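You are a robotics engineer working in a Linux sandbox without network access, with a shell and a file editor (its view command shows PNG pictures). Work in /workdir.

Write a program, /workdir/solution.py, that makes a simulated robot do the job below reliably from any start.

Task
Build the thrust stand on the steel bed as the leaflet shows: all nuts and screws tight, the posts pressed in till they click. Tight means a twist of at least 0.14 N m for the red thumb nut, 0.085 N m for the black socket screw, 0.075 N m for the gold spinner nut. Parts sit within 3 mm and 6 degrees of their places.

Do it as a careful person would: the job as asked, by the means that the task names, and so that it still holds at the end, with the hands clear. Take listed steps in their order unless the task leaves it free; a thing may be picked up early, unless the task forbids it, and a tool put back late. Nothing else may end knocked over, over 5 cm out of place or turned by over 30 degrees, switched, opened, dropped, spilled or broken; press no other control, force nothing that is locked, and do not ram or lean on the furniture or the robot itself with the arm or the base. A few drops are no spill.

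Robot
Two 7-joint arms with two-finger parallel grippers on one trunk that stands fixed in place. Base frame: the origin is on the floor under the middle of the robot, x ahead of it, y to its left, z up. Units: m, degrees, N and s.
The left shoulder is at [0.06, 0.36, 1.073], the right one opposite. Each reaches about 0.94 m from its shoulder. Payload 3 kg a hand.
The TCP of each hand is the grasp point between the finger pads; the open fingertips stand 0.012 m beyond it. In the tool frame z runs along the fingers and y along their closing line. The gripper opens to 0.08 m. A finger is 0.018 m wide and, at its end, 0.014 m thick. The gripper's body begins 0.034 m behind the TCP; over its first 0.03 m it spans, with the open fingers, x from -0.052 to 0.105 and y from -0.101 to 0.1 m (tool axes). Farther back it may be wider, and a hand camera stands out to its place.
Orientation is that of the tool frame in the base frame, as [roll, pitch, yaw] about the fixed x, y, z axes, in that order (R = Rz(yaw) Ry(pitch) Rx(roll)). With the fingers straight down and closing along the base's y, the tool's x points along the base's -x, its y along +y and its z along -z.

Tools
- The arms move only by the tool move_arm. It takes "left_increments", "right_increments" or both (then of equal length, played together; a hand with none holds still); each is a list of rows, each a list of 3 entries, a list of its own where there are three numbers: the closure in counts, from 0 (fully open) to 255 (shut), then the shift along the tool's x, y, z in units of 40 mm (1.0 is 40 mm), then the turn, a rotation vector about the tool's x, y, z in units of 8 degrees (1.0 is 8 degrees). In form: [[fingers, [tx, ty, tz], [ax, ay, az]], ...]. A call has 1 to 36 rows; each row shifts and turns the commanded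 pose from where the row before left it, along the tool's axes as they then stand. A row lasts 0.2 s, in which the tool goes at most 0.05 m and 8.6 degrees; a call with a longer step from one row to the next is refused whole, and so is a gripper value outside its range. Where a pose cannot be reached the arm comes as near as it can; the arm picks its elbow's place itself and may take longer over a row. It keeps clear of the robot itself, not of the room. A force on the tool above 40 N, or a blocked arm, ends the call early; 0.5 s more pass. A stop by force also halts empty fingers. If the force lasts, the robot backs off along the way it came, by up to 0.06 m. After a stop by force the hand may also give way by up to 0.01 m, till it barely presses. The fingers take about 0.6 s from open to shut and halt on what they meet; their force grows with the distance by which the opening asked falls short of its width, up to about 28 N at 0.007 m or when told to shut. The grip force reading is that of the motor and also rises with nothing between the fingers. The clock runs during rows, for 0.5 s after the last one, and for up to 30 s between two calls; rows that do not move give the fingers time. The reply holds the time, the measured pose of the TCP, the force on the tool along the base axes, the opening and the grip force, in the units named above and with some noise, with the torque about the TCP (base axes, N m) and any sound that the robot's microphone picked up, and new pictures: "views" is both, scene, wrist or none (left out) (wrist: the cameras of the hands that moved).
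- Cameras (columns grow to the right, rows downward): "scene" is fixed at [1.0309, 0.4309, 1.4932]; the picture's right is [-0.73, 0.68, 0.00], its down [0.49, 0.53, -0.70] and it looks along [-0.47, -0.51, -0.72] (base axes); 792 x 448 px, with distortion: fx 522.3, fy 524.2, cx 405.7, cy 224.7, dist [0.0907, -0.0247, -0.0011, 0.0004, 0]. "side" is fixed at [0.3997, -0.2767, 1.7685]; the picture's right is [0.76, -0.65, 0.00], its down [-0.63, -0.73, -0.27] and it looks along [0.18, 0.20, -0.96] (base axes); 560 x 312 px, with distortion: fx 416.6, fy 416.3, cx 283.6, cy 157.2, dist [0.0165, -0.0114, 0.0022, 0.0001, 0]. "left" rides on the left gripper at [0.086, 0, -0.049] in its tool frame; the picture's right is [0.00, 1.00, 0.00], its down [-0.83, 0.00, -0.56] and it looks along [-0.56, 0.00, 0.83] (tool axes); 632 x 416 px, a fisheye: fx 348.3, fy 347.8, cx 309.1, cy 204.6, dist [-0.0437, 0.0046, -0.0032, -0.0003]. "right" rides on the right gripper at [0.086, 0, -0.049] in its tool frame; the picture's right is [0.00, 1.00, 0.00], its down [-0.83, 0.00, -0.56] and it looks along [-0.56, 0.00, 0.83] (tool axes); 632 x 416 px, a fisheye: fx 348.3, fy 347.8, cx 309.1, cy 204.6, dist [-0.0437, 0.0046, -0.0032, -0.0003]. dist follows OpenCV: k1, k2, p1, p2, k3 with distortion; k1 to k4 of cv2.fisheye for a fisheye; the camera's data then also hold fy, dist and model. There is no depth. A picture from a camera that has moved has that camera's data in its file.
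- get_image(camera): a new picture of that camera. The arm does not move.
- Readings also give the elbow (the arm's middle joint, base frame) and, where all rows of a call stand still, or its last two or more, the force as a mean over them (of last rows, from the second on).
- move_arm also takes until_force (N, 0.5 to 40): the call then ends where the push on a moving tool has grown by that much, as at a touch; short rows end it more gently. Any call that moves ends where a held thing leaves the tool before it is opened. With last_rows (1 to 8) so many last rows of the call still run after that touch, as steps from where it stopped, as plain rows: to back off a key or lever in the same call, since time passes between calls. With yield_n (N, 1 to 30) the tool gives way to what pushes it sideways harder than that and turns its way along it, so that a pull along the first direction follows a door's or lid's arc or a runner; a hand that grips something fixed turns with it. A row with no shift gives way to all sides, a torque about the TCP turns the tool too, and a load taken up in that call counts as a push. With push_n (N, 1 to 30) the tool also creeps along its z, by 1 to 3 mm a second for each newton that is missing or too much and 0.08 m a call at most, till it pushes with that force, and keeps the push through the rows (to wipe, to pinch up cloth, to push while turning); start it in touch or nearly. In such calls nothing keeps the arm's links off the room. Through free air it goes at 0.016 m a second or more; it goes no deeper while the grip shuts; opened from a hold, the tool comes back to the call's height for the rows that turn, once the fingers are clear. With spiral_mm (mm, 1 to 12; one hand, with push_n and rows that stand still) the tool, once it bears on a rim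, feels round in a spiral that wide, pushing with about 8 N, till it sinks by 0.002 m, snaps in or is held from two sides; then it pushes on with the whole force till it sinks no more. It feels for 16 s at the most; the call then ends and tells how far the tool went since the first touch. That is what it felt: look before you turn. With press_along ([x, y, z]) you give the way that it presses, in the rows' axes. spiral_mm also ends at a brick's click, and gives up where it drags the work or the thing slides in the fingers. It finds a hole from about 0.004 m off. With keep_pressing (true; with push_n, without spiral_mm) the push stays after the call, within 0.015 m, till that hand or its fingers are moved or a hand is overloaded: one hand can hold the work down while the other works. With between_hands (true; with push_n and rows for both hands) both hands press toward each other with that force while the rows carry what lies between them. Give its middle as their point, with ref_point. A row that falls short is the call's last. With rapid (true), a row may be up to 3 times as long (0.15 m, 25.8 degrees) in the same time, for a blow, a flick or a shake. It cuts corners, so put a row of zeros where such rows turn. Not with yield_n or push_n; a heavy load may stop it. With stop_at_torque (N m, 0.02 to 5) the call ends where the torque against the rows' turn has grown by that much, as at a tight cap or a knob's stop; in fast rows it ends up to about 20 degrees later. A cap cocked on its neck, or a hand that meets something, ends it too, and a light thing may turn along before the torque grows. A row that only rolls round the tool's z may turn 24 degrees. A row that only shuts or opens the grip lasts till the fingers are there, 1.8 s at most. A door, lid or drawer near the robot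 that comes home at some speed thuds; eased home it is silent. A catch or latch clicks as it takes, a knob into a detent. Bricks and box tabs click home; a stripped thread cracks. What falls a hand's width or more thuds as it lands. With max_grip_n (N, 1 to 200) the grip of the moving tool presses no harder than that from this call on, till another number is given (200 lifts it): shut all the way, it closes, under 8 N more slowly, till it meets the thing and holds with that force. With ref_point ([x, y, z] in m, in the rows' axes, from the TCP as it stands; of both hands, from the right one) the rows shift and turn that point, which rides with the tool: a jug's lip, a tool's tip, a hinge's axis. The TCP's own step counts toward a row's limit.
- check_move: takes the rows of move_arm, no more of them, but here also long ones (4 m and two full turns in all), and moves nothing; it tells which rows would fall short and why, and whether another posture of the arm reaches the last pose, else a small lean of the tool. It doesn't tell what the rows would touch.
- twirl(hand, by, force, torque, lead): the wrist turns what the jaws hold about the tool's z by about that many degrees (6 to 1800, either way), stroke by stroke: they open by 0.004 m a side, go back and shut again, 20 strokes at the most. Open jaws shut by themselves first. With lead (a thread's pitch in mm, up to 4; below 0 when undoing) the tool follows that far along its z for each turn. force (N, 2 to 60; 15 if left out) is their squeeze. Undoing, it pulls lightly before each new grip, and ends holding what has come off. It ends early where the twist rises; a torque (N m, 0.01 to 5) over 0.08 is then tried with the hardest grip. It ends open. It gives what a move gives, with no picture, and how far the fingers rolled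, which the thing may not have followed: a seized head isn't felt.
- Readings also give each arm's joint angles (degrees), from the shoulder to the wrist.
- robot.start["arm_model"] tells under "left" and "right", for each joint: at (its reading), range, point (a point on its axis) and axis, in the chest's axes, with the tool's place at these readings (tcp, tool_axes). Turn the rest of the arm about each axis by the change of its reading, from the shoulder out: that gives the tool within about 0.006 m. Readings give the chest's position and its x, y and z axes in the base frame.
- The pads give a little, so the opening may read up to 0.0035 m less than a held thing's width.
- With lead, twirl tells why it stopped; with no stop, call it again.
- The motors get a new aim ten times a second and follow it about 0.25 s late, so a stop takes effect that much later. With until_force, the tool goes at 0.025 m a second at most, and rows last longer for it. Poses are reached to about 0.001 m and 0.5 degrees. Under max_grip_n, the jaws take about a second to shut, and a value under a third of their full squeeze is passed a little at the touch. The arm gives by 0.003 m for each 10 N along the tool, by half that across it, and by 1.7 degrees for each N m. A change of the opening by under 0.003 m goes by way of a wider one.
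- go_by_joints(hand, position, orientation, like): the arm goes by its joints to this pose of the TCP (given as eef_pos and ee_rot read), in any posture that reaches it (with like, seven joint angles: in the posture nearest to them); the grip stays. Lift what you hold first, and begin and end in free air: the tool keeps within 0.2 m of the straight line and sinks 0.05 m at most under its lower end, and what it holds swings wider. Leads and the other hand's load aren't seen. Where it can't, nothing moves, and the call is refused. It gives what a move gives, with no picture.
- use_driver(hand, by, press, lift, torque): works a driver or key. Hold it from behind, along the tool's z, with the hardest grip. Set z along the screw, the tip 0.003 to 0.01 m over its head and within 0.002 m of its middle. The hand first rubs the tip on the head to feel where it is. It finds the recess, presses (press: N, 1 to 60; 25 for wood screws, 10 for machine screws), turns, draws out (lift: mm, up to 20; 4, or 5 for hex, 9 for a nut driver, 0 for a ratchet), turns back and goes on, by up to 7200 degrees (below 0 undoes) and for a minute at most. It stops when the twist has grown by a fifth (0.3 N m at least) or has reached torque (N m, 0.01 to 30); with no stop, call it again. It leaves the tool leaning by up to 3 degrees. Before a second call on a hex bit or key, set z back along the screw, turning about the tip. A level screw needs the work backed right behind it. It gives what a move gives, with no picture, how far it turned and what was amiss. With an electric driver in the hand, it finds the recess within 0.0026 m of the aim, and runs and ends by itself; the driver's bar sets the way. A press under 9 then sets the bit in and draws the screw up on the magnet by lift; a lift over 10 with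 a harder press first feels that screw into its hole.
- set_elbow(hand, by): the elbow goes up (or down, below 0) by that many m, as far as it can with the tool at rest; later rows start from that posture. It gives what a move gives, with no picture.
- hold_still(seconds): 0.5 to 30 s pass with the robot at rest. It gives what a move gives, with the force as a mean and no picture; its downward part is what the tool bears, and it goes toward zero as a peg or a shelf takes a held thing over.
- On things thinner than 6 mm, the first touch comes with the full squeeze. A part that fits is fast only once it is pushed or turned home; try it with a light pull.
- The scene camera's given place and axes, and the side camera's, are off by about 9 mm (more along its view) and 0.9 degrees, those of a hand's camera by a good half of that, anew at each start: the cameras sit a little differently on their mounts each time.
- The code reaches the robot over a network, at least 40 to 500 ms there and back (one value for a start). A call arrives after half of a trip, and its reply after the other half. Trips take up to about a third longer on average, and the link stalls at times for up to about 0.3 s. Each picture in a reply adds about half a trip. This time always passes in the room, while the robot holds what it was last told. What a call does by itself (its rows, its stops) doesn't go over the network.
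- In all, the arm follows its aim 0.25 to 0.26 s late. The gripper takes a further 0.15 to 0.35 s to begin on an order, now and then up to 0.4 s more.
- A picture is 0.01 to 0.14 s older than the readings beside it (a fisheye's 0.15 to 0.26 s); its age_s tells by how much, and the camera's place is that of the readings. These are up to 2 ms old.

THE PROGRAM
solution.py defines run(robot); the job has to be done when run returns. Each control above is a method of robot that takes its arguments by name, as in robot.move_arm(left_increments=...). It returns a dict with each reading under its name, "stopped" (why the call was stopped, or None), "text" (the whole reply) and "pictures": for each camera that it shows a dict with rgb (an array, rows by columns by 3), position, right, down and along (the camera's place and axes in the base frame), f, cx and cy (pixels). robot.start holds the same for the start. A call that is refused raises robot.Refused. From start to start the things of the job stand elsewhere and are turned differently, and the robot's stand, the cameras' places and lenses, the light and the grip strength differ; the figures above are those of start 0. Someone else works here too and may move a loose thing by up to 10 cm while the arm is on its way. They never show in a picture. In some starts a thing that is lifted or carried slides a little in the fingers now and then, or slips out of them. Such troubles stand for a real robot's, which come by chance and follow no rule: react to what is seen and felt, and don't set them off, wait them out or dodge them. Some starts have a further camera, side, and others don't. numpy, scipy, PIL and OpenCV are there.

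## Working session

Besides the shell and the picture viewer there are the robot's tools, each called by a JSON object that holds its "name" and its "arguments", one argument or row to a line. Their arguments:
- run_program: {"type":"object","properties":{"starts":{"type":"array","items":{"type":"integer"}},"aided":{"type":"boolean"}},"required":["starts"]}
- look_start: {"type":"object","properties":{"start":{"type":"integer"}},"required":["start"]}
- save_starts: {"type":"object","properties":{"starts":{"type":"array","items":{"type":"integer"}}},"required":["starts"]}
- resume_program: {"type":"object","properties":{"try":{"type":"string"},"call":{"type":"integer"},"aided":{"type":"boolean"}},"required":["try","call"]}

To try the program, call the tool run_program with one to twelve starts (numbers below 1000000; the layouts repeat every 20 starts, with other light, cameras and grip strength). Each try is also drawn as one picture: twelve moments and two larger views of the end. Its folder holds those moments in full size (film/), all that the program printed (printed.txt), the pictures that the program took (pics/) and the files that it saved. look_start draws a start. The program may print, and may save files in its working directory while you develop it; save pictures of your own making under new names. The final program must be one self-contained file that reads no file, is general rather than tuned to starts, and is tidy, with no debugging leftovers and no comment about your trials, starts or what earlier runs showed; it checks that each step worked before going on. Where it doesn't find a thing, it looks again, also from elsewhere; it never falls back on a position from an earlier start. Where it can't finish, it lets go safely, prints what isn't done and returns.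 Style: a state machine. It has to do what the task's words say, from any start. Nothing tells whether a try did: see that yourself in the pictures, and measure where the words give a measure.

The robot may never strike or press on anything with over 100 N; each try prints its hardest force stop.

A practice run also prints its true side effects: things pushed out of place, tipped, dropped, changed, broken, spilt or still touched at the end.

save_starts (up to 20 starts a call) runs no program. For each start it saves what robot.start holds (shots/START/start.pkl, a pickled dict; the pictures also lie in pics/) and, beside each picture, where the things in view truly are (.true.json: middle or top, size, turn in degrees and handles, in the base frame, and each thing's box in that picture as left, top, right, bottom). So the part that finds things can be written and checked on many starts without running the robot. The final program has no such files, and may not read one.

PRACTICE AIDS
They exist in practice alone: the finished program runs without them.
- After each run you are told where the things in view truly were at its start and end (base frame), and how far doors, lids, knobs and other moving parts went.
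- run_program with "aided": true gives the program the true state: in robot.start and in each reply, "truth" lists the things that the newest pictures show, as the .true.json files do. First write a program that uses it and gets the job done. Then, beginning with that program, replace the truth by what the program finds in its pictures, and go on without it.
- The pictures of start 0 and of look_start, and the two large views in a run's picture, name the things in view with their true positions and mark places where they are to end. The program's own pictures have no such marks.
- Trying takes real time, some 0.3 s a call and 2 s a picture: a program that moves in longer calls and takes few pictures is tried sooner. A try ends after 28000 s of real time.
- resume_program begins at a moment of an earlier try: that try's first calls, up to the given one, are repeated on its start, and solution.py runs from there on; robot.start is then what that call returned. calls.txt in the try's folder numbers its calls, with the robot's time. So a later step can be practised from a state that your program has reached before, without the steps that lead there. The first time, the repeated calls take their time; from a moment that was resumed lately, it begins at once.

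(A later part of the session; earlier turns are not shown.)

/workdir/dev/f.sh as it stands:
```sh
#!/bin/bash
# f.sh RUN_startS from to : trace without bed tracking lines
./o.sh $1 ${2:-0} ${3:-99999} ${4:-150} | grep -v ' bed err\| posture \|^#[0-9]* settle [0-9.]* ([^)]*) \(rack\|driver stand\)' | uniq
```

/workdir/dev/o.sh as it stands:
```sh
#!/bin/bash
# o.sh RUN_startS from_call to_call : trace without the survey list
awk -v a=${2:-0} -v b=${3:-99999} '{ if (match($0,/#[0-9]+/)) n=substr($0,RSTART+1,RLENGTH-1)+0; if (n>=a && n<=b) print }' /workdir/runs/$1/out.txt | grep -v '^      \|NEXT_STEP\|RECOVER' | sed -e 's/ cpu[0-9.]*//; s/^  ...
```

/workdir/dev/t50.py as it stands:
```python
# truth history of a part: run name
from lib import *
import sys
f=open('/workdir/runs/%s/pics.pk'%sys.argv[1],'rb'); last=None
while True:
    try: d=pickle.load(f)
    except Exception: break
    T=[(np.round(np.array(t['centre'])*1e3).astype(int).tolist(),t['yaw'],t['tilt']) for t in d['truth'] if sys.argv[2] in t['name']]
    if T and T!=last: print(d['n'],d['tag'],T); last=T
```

```bash
cd /workdir/dev; for s in 81 83; do echo == $s; n=$(grep -B1 "LEFT BESIDE THE CELL prop" ../runs/020_start$s/out.txt | head -1 | grep -o '#[0-9]*' | tr -d '#'); ./f.sh 020_start$s $n 9999 130 | grep "shove\|grasp r\|!!\|CUT\|END\|GIVE\|FAULT"; python3 t50.py 020_start$s pink | tail -8; done; echo == 82;  ./f.sh 020_start82 270 9999 130 | grep "examine\|shove\|!!\|END" | head -8; for s in 58 63 66 81 82 83 78 77 75 70 72 79; do tail -1 ../runs/020_start$s/out.txt; tail -1 ../runs/020_start$s/log.txt | cut -c1-14; done | paste - -
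```

```text
== 81
shove ('(674.9,-190.4,766.8 y-0.0 l25.0)', '(674.9,-65.4,766.8 y-0.0 l25.0)')
shove ('(667.7,-6.5,766.8 y180.0 l25.0)', '(667.7,-31.5,766.8 y180.0 l25.0)')
shove ('(674.1,-16.0,766.8 y-0.0 l25.0)', '(674.1,-156.0,766.8 y-0.0 l25.0)')
shove ('(672.7,-36.3,766.8 y-0.0 l25.0)', '(672.7,-176.3,766.8 y-0.0 l25.0)')
shove ('(673.8,-60.0,766.8 y-0.0 l25.0)', '(673.8,-170.0,766.8 y-0.0 l25.0)')
shove ('(674.4,-73.0,766.8 y-0.0 l25.0)', '(674.4,-168.0,766.8 y-0.0 l25.0)')
shove ('(675.0,-85.6,766.8 y180.0 l25.0)', '(675.0,-195.6,766.8 y180.0 l25.0)')
shove ('(628.0,-282.4,766.8 y-30.0 l25.0)', '(690.5,-174.2,766.8 y-30.0 l25.0)')
shove ('(675.8,-102.7,766.8 y180.0 l25.0)', '(675.8,-197.7,766.8 y180.0 l25.0)')
#503 t1819 GIVE_UP propeller sb13.5
END t1825
267 locate propeller [([663, -96, 754], -88.0, 0)]
295 locate propeller [([662, -106, 754], -89.0, 0)]
311 locate propeller [([661, -125, 754], -93.0, 0)]
345 locate propeller [([662, -149, 754], -95.0, 0)]
378 locate propeller [([662, -162, 754], -96.0, 0)]
414 locate propeller [([663, -174, 754], -96.0, 0)]
448 locate propeller [([657, -198, 754], -102.0, 0)]
479 locate propeller [([659, -190, 754], -102.0, 0)]
== 83
shove ('(726.1,-238.5,766.7 y-0.0 l25.0)', '(726.1,-128.5,766.7 y-0.0 l25.0)')
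shove ('(730.3,-236.8,766.7 y180.0 l25.0)', '(730.3,-126.8,766.7 y180.0 l25.0)')
shove ('(723.7,-52.8,764.5 y180.0 l0.0)', '(723.7,-77.8,764.5 y180.0 l0.0)')
shove ('(723.7,-53.1,764.0 y-0.0 l0.0)', '(723.7,-78.1,764.0 y-0.0 l0.0)')
shove ('(723.6,-61.0,767.2 y90.0 l25.0)', '(723.6,-86.0,767.2 y90.0 l25.0)')
shove ('(724.0,-234.2,766.7 y-0.0 l25.0)', '(724.0,-124.2,766.7 y-0.0 l25.0)')
shove ('(726.6,-220.0,766.7 y-0.0 l25.0)', '(726.6,-125.0,766.7 y-0.0 l25.0)')
shove ('(726.7,-219.9,766.7 y180.0 l25.0)', '(726.7,-124.9,766.7 y180.0 l25.0)')
shove ('(725.8,-218.3,766.7 y-0.0 l25.0)', '(725.8,-123.3,766.7 y-0.0 l25.0)')
#504 t1885 GIVE_UP propeller sb13.5
END t1889
267 grip propeller [([728, -426, 802], -78.0, 0)]
276 locate propeller [([714, -149, 754], -89.0, 0)]
296 locate propeller [([713, -147, 754], -88.0, 0)]
326 locate propeller [([711, -143, 754], -87.0, 0)]
350 locate propeller [([711, -143, 754], -85.0, 0)]
406 locate propeller [([712, -145, 754], -84.0, 0)]
430 locate propeller [([709, -131, 754], -86.0, 0)]
483 locate propeller [([709, -129, 754], -86.0, 0)]
== 82
#283 examine (607.0,-214.8,752.6 y-26.6 l81.0) screw err(-0.0,0.3,0.0) yaw0.0 tl78
shove ('(606.9,-186.6,766.6 y180.0 l50.0)', '(606.9,-211.6,766.6 y180.0 l50.0)')
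#304 examine (607.3,-230.3,752.6 y21.1 l81.0) screw err(-0.4,-0.1,0.0) yaw0.0 tl78
shove None
!! #304 Trouble no hand can get at the screw
#315 examine (607.6,-230.2,752.6 y21.5 l81.0) screw err(-0.1,0.0,0.0) yaw0.0 tl78
shove None
!! #315 Trouble no hand can get at the screw
END t968 cpu219	#324 [1432] mo
END t642 cpu112	#207 [978] mov
END t621 cpu171	#197 [1045] mo
END t1825 cpu715	#504 [2752] mo
END t1134 cpu104	#349 [1586] mo
END t1889 cpu835	#505 [2868] mo
END t2115 cpu159	#704 [3305] mo
END t1995 cpu84	#696 [3172] mo
END t2133 cpu84	#742 [3618] mo
END t1778 cpu75	#579 [2973] mo
END t1730 cpu61	#586 [2923] mo
END t1678 cpu66	#572 [2843] mo
```

```bash
cd /workdir/dev; for s in 78 75 70 77; do echo "== $s: $(grep '!!' ../runs/020_start$s/out.txt | sed 's/ *!! //; s/Trouble //; s/the //g' | tr '\n' ';')"; done; n=$(grep "GRIP spinner" ../runs/020_start78/out.txt | head -1 | grep -o '#[0-9]*' | tr -d '#'); ./f.sh 020_start78 $((n-1)) $((n+150)) 140 | head -50; python3 t50.py 020_start78 spinner | head -12
```

```text
== 78: #474 spinner nut can't be found;#502 spinner nut has to be gripped anew;
== 75: #316 screw is not tight yet;#329 screw is not tight yet;#363 screw is not tight yet;#376 screw is not tight yet;#388 screw is not tight yet;#635 guard ring did not go in;#646 guard ring did not go in;#660 guard ring did not go in;#679 guard ring did not go in;
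== 70: #404 spinner nut has to be gripped anew;
== 77: #333 screw is not tight yet;
#396 t1318 CHECK propeller sb0.0
#397 holder 0.76 (539.4,-374.8,808.5 y-88.1 l0.2) rel (-0.3,-0.1,-1.0 y0.0 l0.2) propeller err(-0.7,0.2,-1.0) yaw-0.1 tl0
#397 t1319 GRIP spinner nut sb0.0
grasp None
#397 t1319 STAGE spinner nut sb0.0
grasp right tool(367.5,-697.9,757.2 y-97.5 l10.0) [-6.5  0.   9.5] open32
#406 in hand 0.36 moved(-0.0,-0.1,0.1) turned 0.0 spinner err(0.0,-0.7,-0.9) yaw0.0 tl0
#414 t1366 LOCATE spinner nut sb1.0
#422 candidates 0.42(640.7,-144.6,739.5 y0.0 l0.0) 0.39(640.7,-144.7,740.2 y-179.8 l0.4) 0.39(640.7,-144.7,740.2 y-179.8 l0.4)
#422 examine None 
swing 2.3 propeller err(-0.5,0.2,1.0) yaw2.2 tl0
#426 candidates 0.73(640.3,-144.5,739.5 y-0.0 l0.0) 0.66(640.3,-144.1,739.5 y-180.0 l2.7) 0.66(640.3,-144.1,739.5 y0.0 l2.7)
#434 candidates 0.42(640.5,-144.4,739.5 y0.0 l0.0) 0.37(640.5,-144.7,740.1 y39.4 l1.2) 0.37(640.6,-144.7,739.8 y-178.6 l1.3)
#434 examine None 
#440 candidates 0.19(533.6,-275.6,796.8 y-92.4 l122.0) 0.18(535.5,-280.0,794.2 y-85.0 l107.0) 0.17(533.7,-257.7,794.2 y95.8 l107.0)
#440 examine None 
#454 candidates 0.79(640.5,-144.8,739.5 y0.0 l0.0) 0.71(640.5,-144.8,740.1 y-0.0 l2.7) 0.71(640.5,-144.8,740.1 y180.0 l2.7)
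#460 candidates 0.39(640.6,-144.3,739.5 y0.0 l0.0) 0.39(641.3,-145.3,739.4 y138.9 l5.9) 0.37(640.1,-144.5,739.8 y179.5 l1.8)
#460 examine None 
#467 candidates 0.17(581.6,-564.4,739.5 y-0.0 l0.0) 0.13(574.2,-585.2,760.6 y-103.2 l92.0) 0.13(580.4,-563.8,740.6 y-179.6 l4.6)
#467 examine None 
#474 candidates 0.16(532.8,-259.5,794.2 y96.6 l107.0) 0.16(532.4,-278.3,796.8 y-96.4 l122.0) 0.15(531.4,-275.3,790.5 y78.1 l62.0)
#474 examine None 
!! #474 Trouble the spinner nut can't be found
#475 t1609 LOCATE spinner nut sb4.0
#482 candidates 0.44(641.2,-145.4,739.4 y137.8 l5.6) 0.44(640.7,-144.6,739.5 y0.0 l0.0) 0.41(641.1,-145.3,739.3 y-42.9 l5.5)
#482 examine (641.2,-145.4,739.4 y137.8 l5.6) spinner err(-0.6,0.4,-0.7) yaw0.0 tl0
#482 t1632 GRIP spinner nut sb4.0
grasp right tool(640.1,-144.2,755.8 y130.3 l5.6) [0. 0. 7.] open32
#484 settle 0.44 (641.2,-145.6,739.4 y137.8 l5.6) spinner err(-0.5,0.1,-0.7) yaw0.0 tl0
grasp right tool(640.1,-144.5,755.8 y122.7 l5.6) [0. 0. 7.] open32
#494 in hand 0.44 moved(-0.3,0.4,0.6) turned 5.6 spinner err(-0.8,1.0,-0.5) yaw0.0 tl1
#494 t1660 CARRY spinner nut sb4.0
#496 in hand 0.61 moved(-0.0,-0.1,-0.2) turned 0.0 spinner err(0.0,0.3,-0.0) yaw0.0 tl1
!! #502 Trouble the spinner nut has to be gripped anew
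#503 t1680 LOCATE spinner nut sb5.0
#511 candidates 0.69(652.9,-524.1,740.2 y44.8 l0.1) 0.69(652.9,-524.0,739.5 y-0.0 l0.0) 0.68(652.8,-524.1,740.2 y-2.2 l0.2)
#511 examine (652.9,-524.1,740.2 y44.8 l0.1) spinner err(-0.1,-0.1,0.2) yaw0.0 tl0
#511 t1697 GRIP spinner nut sb5.0
grasp right tool(652.9,-524.1,753.7 y37.3 l0.1) [0. 0. 4.] open32
#513 settle 0.82 (652.6,-524.2,740.2 y44.8 l0.1) spinner err(-0.4,-0.2,0.2) yaw0.0 tl0
grasp right tool(652.6,-524.2,753.7 y37.3 l0.1) [0. 0. 4.] open32
#523 in hand 0.52 moved(-0.0,-0.1,-0.3) turned 0.0 spinner err(-0.1,-0.2,-0.2) yaw0.0 tl0
#523 t1720 CARRY spinner nut sb5.0
#525 in hand 0.50 moved(0.1,0.0,0.1) turned 0.0 spinner err(-0.3,0.3,-0.3) yaw0.0 tl1
#525 t1726 SET_IN spinner nut sb5.0
#540 t1804 CHECK spinner nut sb5.0
#541 holder 0.76 (538.9,-374.8,821.0 y54.4 l1.1) rel (-0.1,-0.2,2.5 y142.5 l1.1) spinner err(-0.3,0.1,-0.0) yaw0.0 tl0
#541 holder 0.75 (539.0,-374.8,821.2 y54.4 l0.8) rel (-0.2,-0.1,2.7 y142.5 l0.8) spinner err(-0.2,0.2,0.2) yaw0.0 tl0
#541 t1805 TWIRL spinner nut sb5.0
5 prepare  [([367, -705, 751], -78.0, 0)]
406 stage spinner nut [([367, -705, 795], -78.0, 0)]
416 locate spinner nut [([641, -145, 751], -41.0, 0)]
494 grip spinner nut [([641, -146, 795], -41.0, 1)]
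496 carry spinner nut [([541, -376, 870], -72.0, 1)]
506 locate spinner nut [([653, -524, 751], -134.0, 0)]
523 grip spinner nut [([653, -524, 796], -133.0, 0)]
525 carry spinner nut [([537, -376, 872], -123.0, 1)]
541 check spinner nut [([539, -375, 832], -93.0, 0)]
549 check spinner nut [([539, -375, 830], 97.0, 0)]
```

```bash
cd /workdir/dev; ls; wc -l p*.py; cat build.sh
```

```text
a.py
ba0.py
ba1.py
base.py
build.sh
cal1.pk
cal11.pk
cal111.pk
cal2.pk
cal31.pk
cal5.pk
cal51.pk
cal71.pk
cal91.pk
cam.py
e1.py
e15.py
e16.py
e17.py
e17b.py
e17c.py
e18.py
e18b.py
e2.py
e3.py
e4.py
e5.py
e6.py
ed.py
f.sh
fix11.npy
hook_a.py
hook_b.py
hook_c.py
hook_early.py
hs.sh
lg.sh
lib.py
m1.py
m1a.py
m1b.py
m1c.py
m1d.py
m2.py
m3.py
m4.py
meas.py
o.sh
old
p1_geometry.py
p2_shapes.py
p3_vision.py
p4_arm.py
p5_bench.py
p6_plan.py
p7_job.py
sheet.py
t1.py
t10.py
t11.py
t12.py
t13.py
t14.py
t15.py
t16.py
t2.py
t20.py
t21.py
t22.py
t23.py
t24.py
t25.py
t26.py
t27.py
t28.py
t29.py
t3.py
t30.py
t31.py
t32.py
t33.py
t34.py
t4.py
t40.py
t41.py
t42.py
t43.py
t44.py
t45.py
t46.py
t47.py
t48.py
t5.py
t50.py
t51.py
t6.py
t60.py
t61.py
t62.py
t63.py
t64.py
t7.py
t70.py
t71.py
t72.py
t8.py
t9.py
t_arm.py
tail.py
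tap.py
tw.py
tw2.py
wall.py
world.py
    88 p1_geometry.py
   296 p2_shapes.py
   404 p3_vision.py
   235 p4_arm.py
   192 p5_bench.py
   310 p6_plan.py
   896 p7_job.py
  2421 total
#!/bin/bash
# build.sh            -> plain program;  build.sh dev [extra.py] -> with logging tail
cd /workdir/dev
cat p[0-9]*.py > ../solution.py
if [ "$1" = dev ]; then cat tap.py tail.py $2 >> ../solution.py; fi
python3 -m py_compile ../solution.py && wc -l ../solution.py
```

```bash
cd /workdir/dev; cat p5_bench.py
```

```text
# --------------------------------------------------------------------------
# The bench: what is known to stand where
# --------------------------------------------------------------------------

USUAL_BENCH_HEIGHT = 0.74
TALLEST_THING = 0.28
MAT_TO_WALL = 45 * MM
SURE_MERIT, LEAST_MERIT = 0.5, 0.3


class Relief:
    """How high things stand over each spot of the bench, with margins from tight to wide round them."""
    CELL = 1.5 * MM
    CORNER = np.array([0.05, -0.95])
    SIZE = np.array([800, 1100])
    TIGHT, SNUG, FAIR, WIDE = range(4)

    def __init__(self, things, floor):
        heights = np.full(self.SIZE, floor, np.float32)
        for thing in things:
            for corners, planes in thing.kind.shape.solids:
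                self._add_solid(heights, apply(thing.pose, corners), planes @ inverse(thing.pose))
        self.layers = [cv2.dilate(heights, cv2.getStructuringElement(cv2.MORPH_ELLIPSE, (size, size)))
                       for size in (3, 5, 7, 19)]

    def cells(self, points):
        return np.clip(np.rint((points[..., :2] - self.CORNER) / self.CELL).astype(int), 0, self.SIZE - 1)

    def _add_solid(self, heights, corners, planes):
        cells = self.cells(corners)
        window = tuple(slice(low, high + 1) for low, high in zip(cells.min(0), cells.max(0)))
        spots = np.moveaxis(np.mgrid[window], 0, -1) * self.CELL + self.CORNER
        rise = np.where(np.abs(planes[:, 2]) < 1e-9, 1e-9, planes[:, 2])
        limits = -(spots @ planes[:, :2].T + planes[:, 3]) / rise
        top, bottom = limits[..., rise > 0].min(-1), limits[..., rise < 0].max(-1)
        heights[window] = np.where(top > bottom, np.maximum(heights[window], top), heights[window])

    def headroom(self, points, margin):
        """How far each row of points stays above the relief."""
        cells = self.cells(points)
        return (points[..., 2] - self.layers[margin][cells[..., 0], cells[..., 1]]).min(-1)

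    def room_round(self, spots, height):
        """How far each spot lies from anything that stands higher than a height."""
        room = cv2.distanceTransform(np.uint8(self.layers[self.TIGHT] < height), cv2.DIST_L2, 5) * self.CELL
        cells = self.cells(spots)
        return room[cells[..., 0], cells[..., 1]]


class Bench:
    """The things on the bench, its mat, and the wall on its right.
    snags are tool poses at which something has lately gone wrong."""

    def __init__(self):
        self.height = USUAL_BENCH_HEIGHT
        self.unseen_height = TALLEST_THING
        self.mat = None
        self.things = []
        self.snags = []
        self._reliefs = {}

    def add(self, name, pose=None):
        self.things.append(Thing(KINDS[name], pose))
        return self.things[-1]

    def named(self, name):
        return [thing for thing in self.things if thing.kind.name == name]

    def known(self, skip=None):
        return [thing for thing in self.things if thing.pose is not None and thing is not skip]

    def blockers(self, skip=None):
        return [(thing.kind.shape, thing.pose) for thing in self.known(skip)]

    def relief(self, skip=None):
        floor = self.height + self.unseen_height
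        state = floor, *(thing.pose.tobytes() for thing in self.known(skip))
        if state not in self._reliefs:
            self._reliefs = dict(list(self._reliefs.items())[-1:])
            self._reliefs[state] = Relief(self.known(skip), floor)
        return self._reliefs[state]

    def wall_gap(self, points):
        """How far each row of points stays from the wall."""
        wall = -1.0 if self.mat is None else self.mat[1][0] - MAT_TO_WALL
        return points[..., 1].min(-1) - wall

    def overlap(self, shape, pose, skip=None):
        """How deep a shape at a pose would stand in the bench or the known things.
        The bed's studs don't count, as they may pass through its holes."""
        depths = [0.0, apply(pose, shape.corners)[:, 2].min() - self.height]
        for thing in self.known(skip):
            other = BED_WITHOUT_STUDS if thing.kind.shape is BED else thing.kind.shape
            apart = np.linalg.norm(thing.centre - apply(pose, shape.centre))
            if apart < shape.radius + other.radius:
                between = inverse(thing.pose) @ pose
                depths.append(apart - 9 * MM)
                depths.append(other.depth(apply(between, shape.probes)).min())
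                depths.append(shape.depth(apply(inverse(between), other.probes)).min())
                depths.append(other.depth(apply(between, shape.solids[0][0].mean(0)[None]))[0])
        return -min(depths)

    def gaps(self, points, skip=None):
        """How far each row of points stays from the known things."""
        gaps = [thing.kind.shape.depth(apply(inverse(thing.pose), points.reshape(-1, 3))) for thing in self.known(skip)]
        return np.min(gaps, 0).reshape(points.shape[:-1]).min(-1)

    def track(self, base, views, held=()):
        """Corrects the place of the bed or of a holder, and so of all that stands on it."""
        blockers, corners = self.blockers(base) + list(held), base.kind.shape.corners
        near, far = (settle_on(base.kind, base.pose, views, blockers, span) for span in (2, 12))
        score, pose = far if far[0] > near[0] + 0.05 else near
        if score > LEAST_MERIT and np.abs(apply(pose, corners) - apply(base.pose, corners)).max() > 0.6 * MM:
            back = inverse(base.pose)
            for thing in self.known():
                spot = (back @ thing.pose)[:2, 3]
                if (corners.min(0)[:2] < spot).all() and (spot < corners.max(0)[:2]).all():
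                    thing.pose = pose @ back @ thing.pose

    def area(self):
        """Where things may lie: on the mat or next to it."""
        (front, back), (right, left) = self.mat
        return (front - 15 * MM, back + 15 * MM), (right - 30 * MM, left + 0.12)

    def find_mat(self, views):
        top = TopView(views, area_round(self.named("bed")[0].centre, 0.34, 0.46), self.height, 2 * MM)
        green = cv2.morphologyEx(np.uint8(top.paint("green") > 0.5), cv2.MORPH_OPEN, np.ones((7, 7)))
        xs, ys = top.xs[green.sum(0) > 40], top.ys[green.sum(1) > 40]
        if len(xs) < 50 or len(ys) < 50:
            raise Trouble("the mat is not in sight")
        self.mat = (xs[0], xs[-1]), (ys[0], ys[-1])

    def detect(self, kind, views, area, support=0.0, fall=(0, 0), count=5):
        """Where a thing that is not known yet may lie, on a support of the given
        height: (merit, pose) pairs, best first."""
        shape = kind.shape
        rest = raised(resting(shape, *fall), self.height + support)
        if fall == (0, 0):
            level, period = rest[2, 3] + kind.level * MM, kind.period
        else:
            heights, period = apply(rest, shape.points)[:, 2], 360 * (fall != (0, 180))
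            level = np.percentile(heights, 70 if np.ptp(heights) < 0.15 else 100)
        stride = np.clip(math.degrees(5 * MM / shape.radius), 5, 20)
        yaws = np.linspace(0, period, max(1, round(period / stride)), endpoint=False)
        if kind.name == "leaflet":
            yaws, period = np.arange(-30, 31, 2.5), 0

        def both_ways(spot):
            frame = upright_frame(shape, spot)
            return [spot, frame @ turn("z", 180) @ inverse(frame) @ spot][:1 + (period == 360)]

        def has_room(spot):
            return min(self.overlap(shape, pose) for pose in both_ways(spot)) < 4 * MM

        found, blockers = [], self.blockers()
        spots = likely_spots(shape, rest, level, yaws, views, area, 8 * count)
        for spot in itertools.islice(filter(has_room, spots), count):
            seeing = nearest_views(apply(spot, shape.centre), views) or views
            for pose in both_ways(spot):
                if self.overlap(shape, pose) < 4 * MM:
                    score, pose = settle_on(kind, pose, seeing, blockers, max(4, shape.radius / MM / 12))
                    if self.overlap(shape, pose) < 2 * MM:
                        found.append((score * min(1, 0.3 + share_in_sight(shape, pose, seeing, blockers)), pose))
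        return sorted(found, key=lambda fit: -fit[0])

    def fit_propped(self, kind, pose, views):
        """Fits a thing that may lean any way; its merit is docked for that freedom."""
        shape, blockers = kind.shape, self.blockers()
        views = nearest_views(apply(pose, shape.centre), views) or views
        lean = min(10.0, 0.5 / shape.radius)
        best = 0.0, pose
        for _ in range(5):
            score, pose = fit_within(shape, pose, views, blockers, shape.centre,
                                     spread(3, 3, 5, lean, lean, lean), spread(3, 3, 5, 10, 10, 10))
            score *= min(1, 0.3 + share_in_sight(shape, pose, views, blockers))
            if score < best[0] + 0.01 or self.overlap(shape, pose) > 3 * MM:
                break
            best = score, pose
        return best[0] - 0.08, best[1]


def area_round(point, half_x, half_y=None):
    half_y = half_y or half_x
    return (point[0] - half_x, point[0] + half_x), (point[1] - half_y, point[1] + half_y)


def common_area(first, second):
    """What two areas share, or None."""
    shared = [(max(a[0], b[0]), min(a[1], b[1])) for a, b in zip(first, second)]
    return shared if all(low < high for low, high in shared) else None
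```

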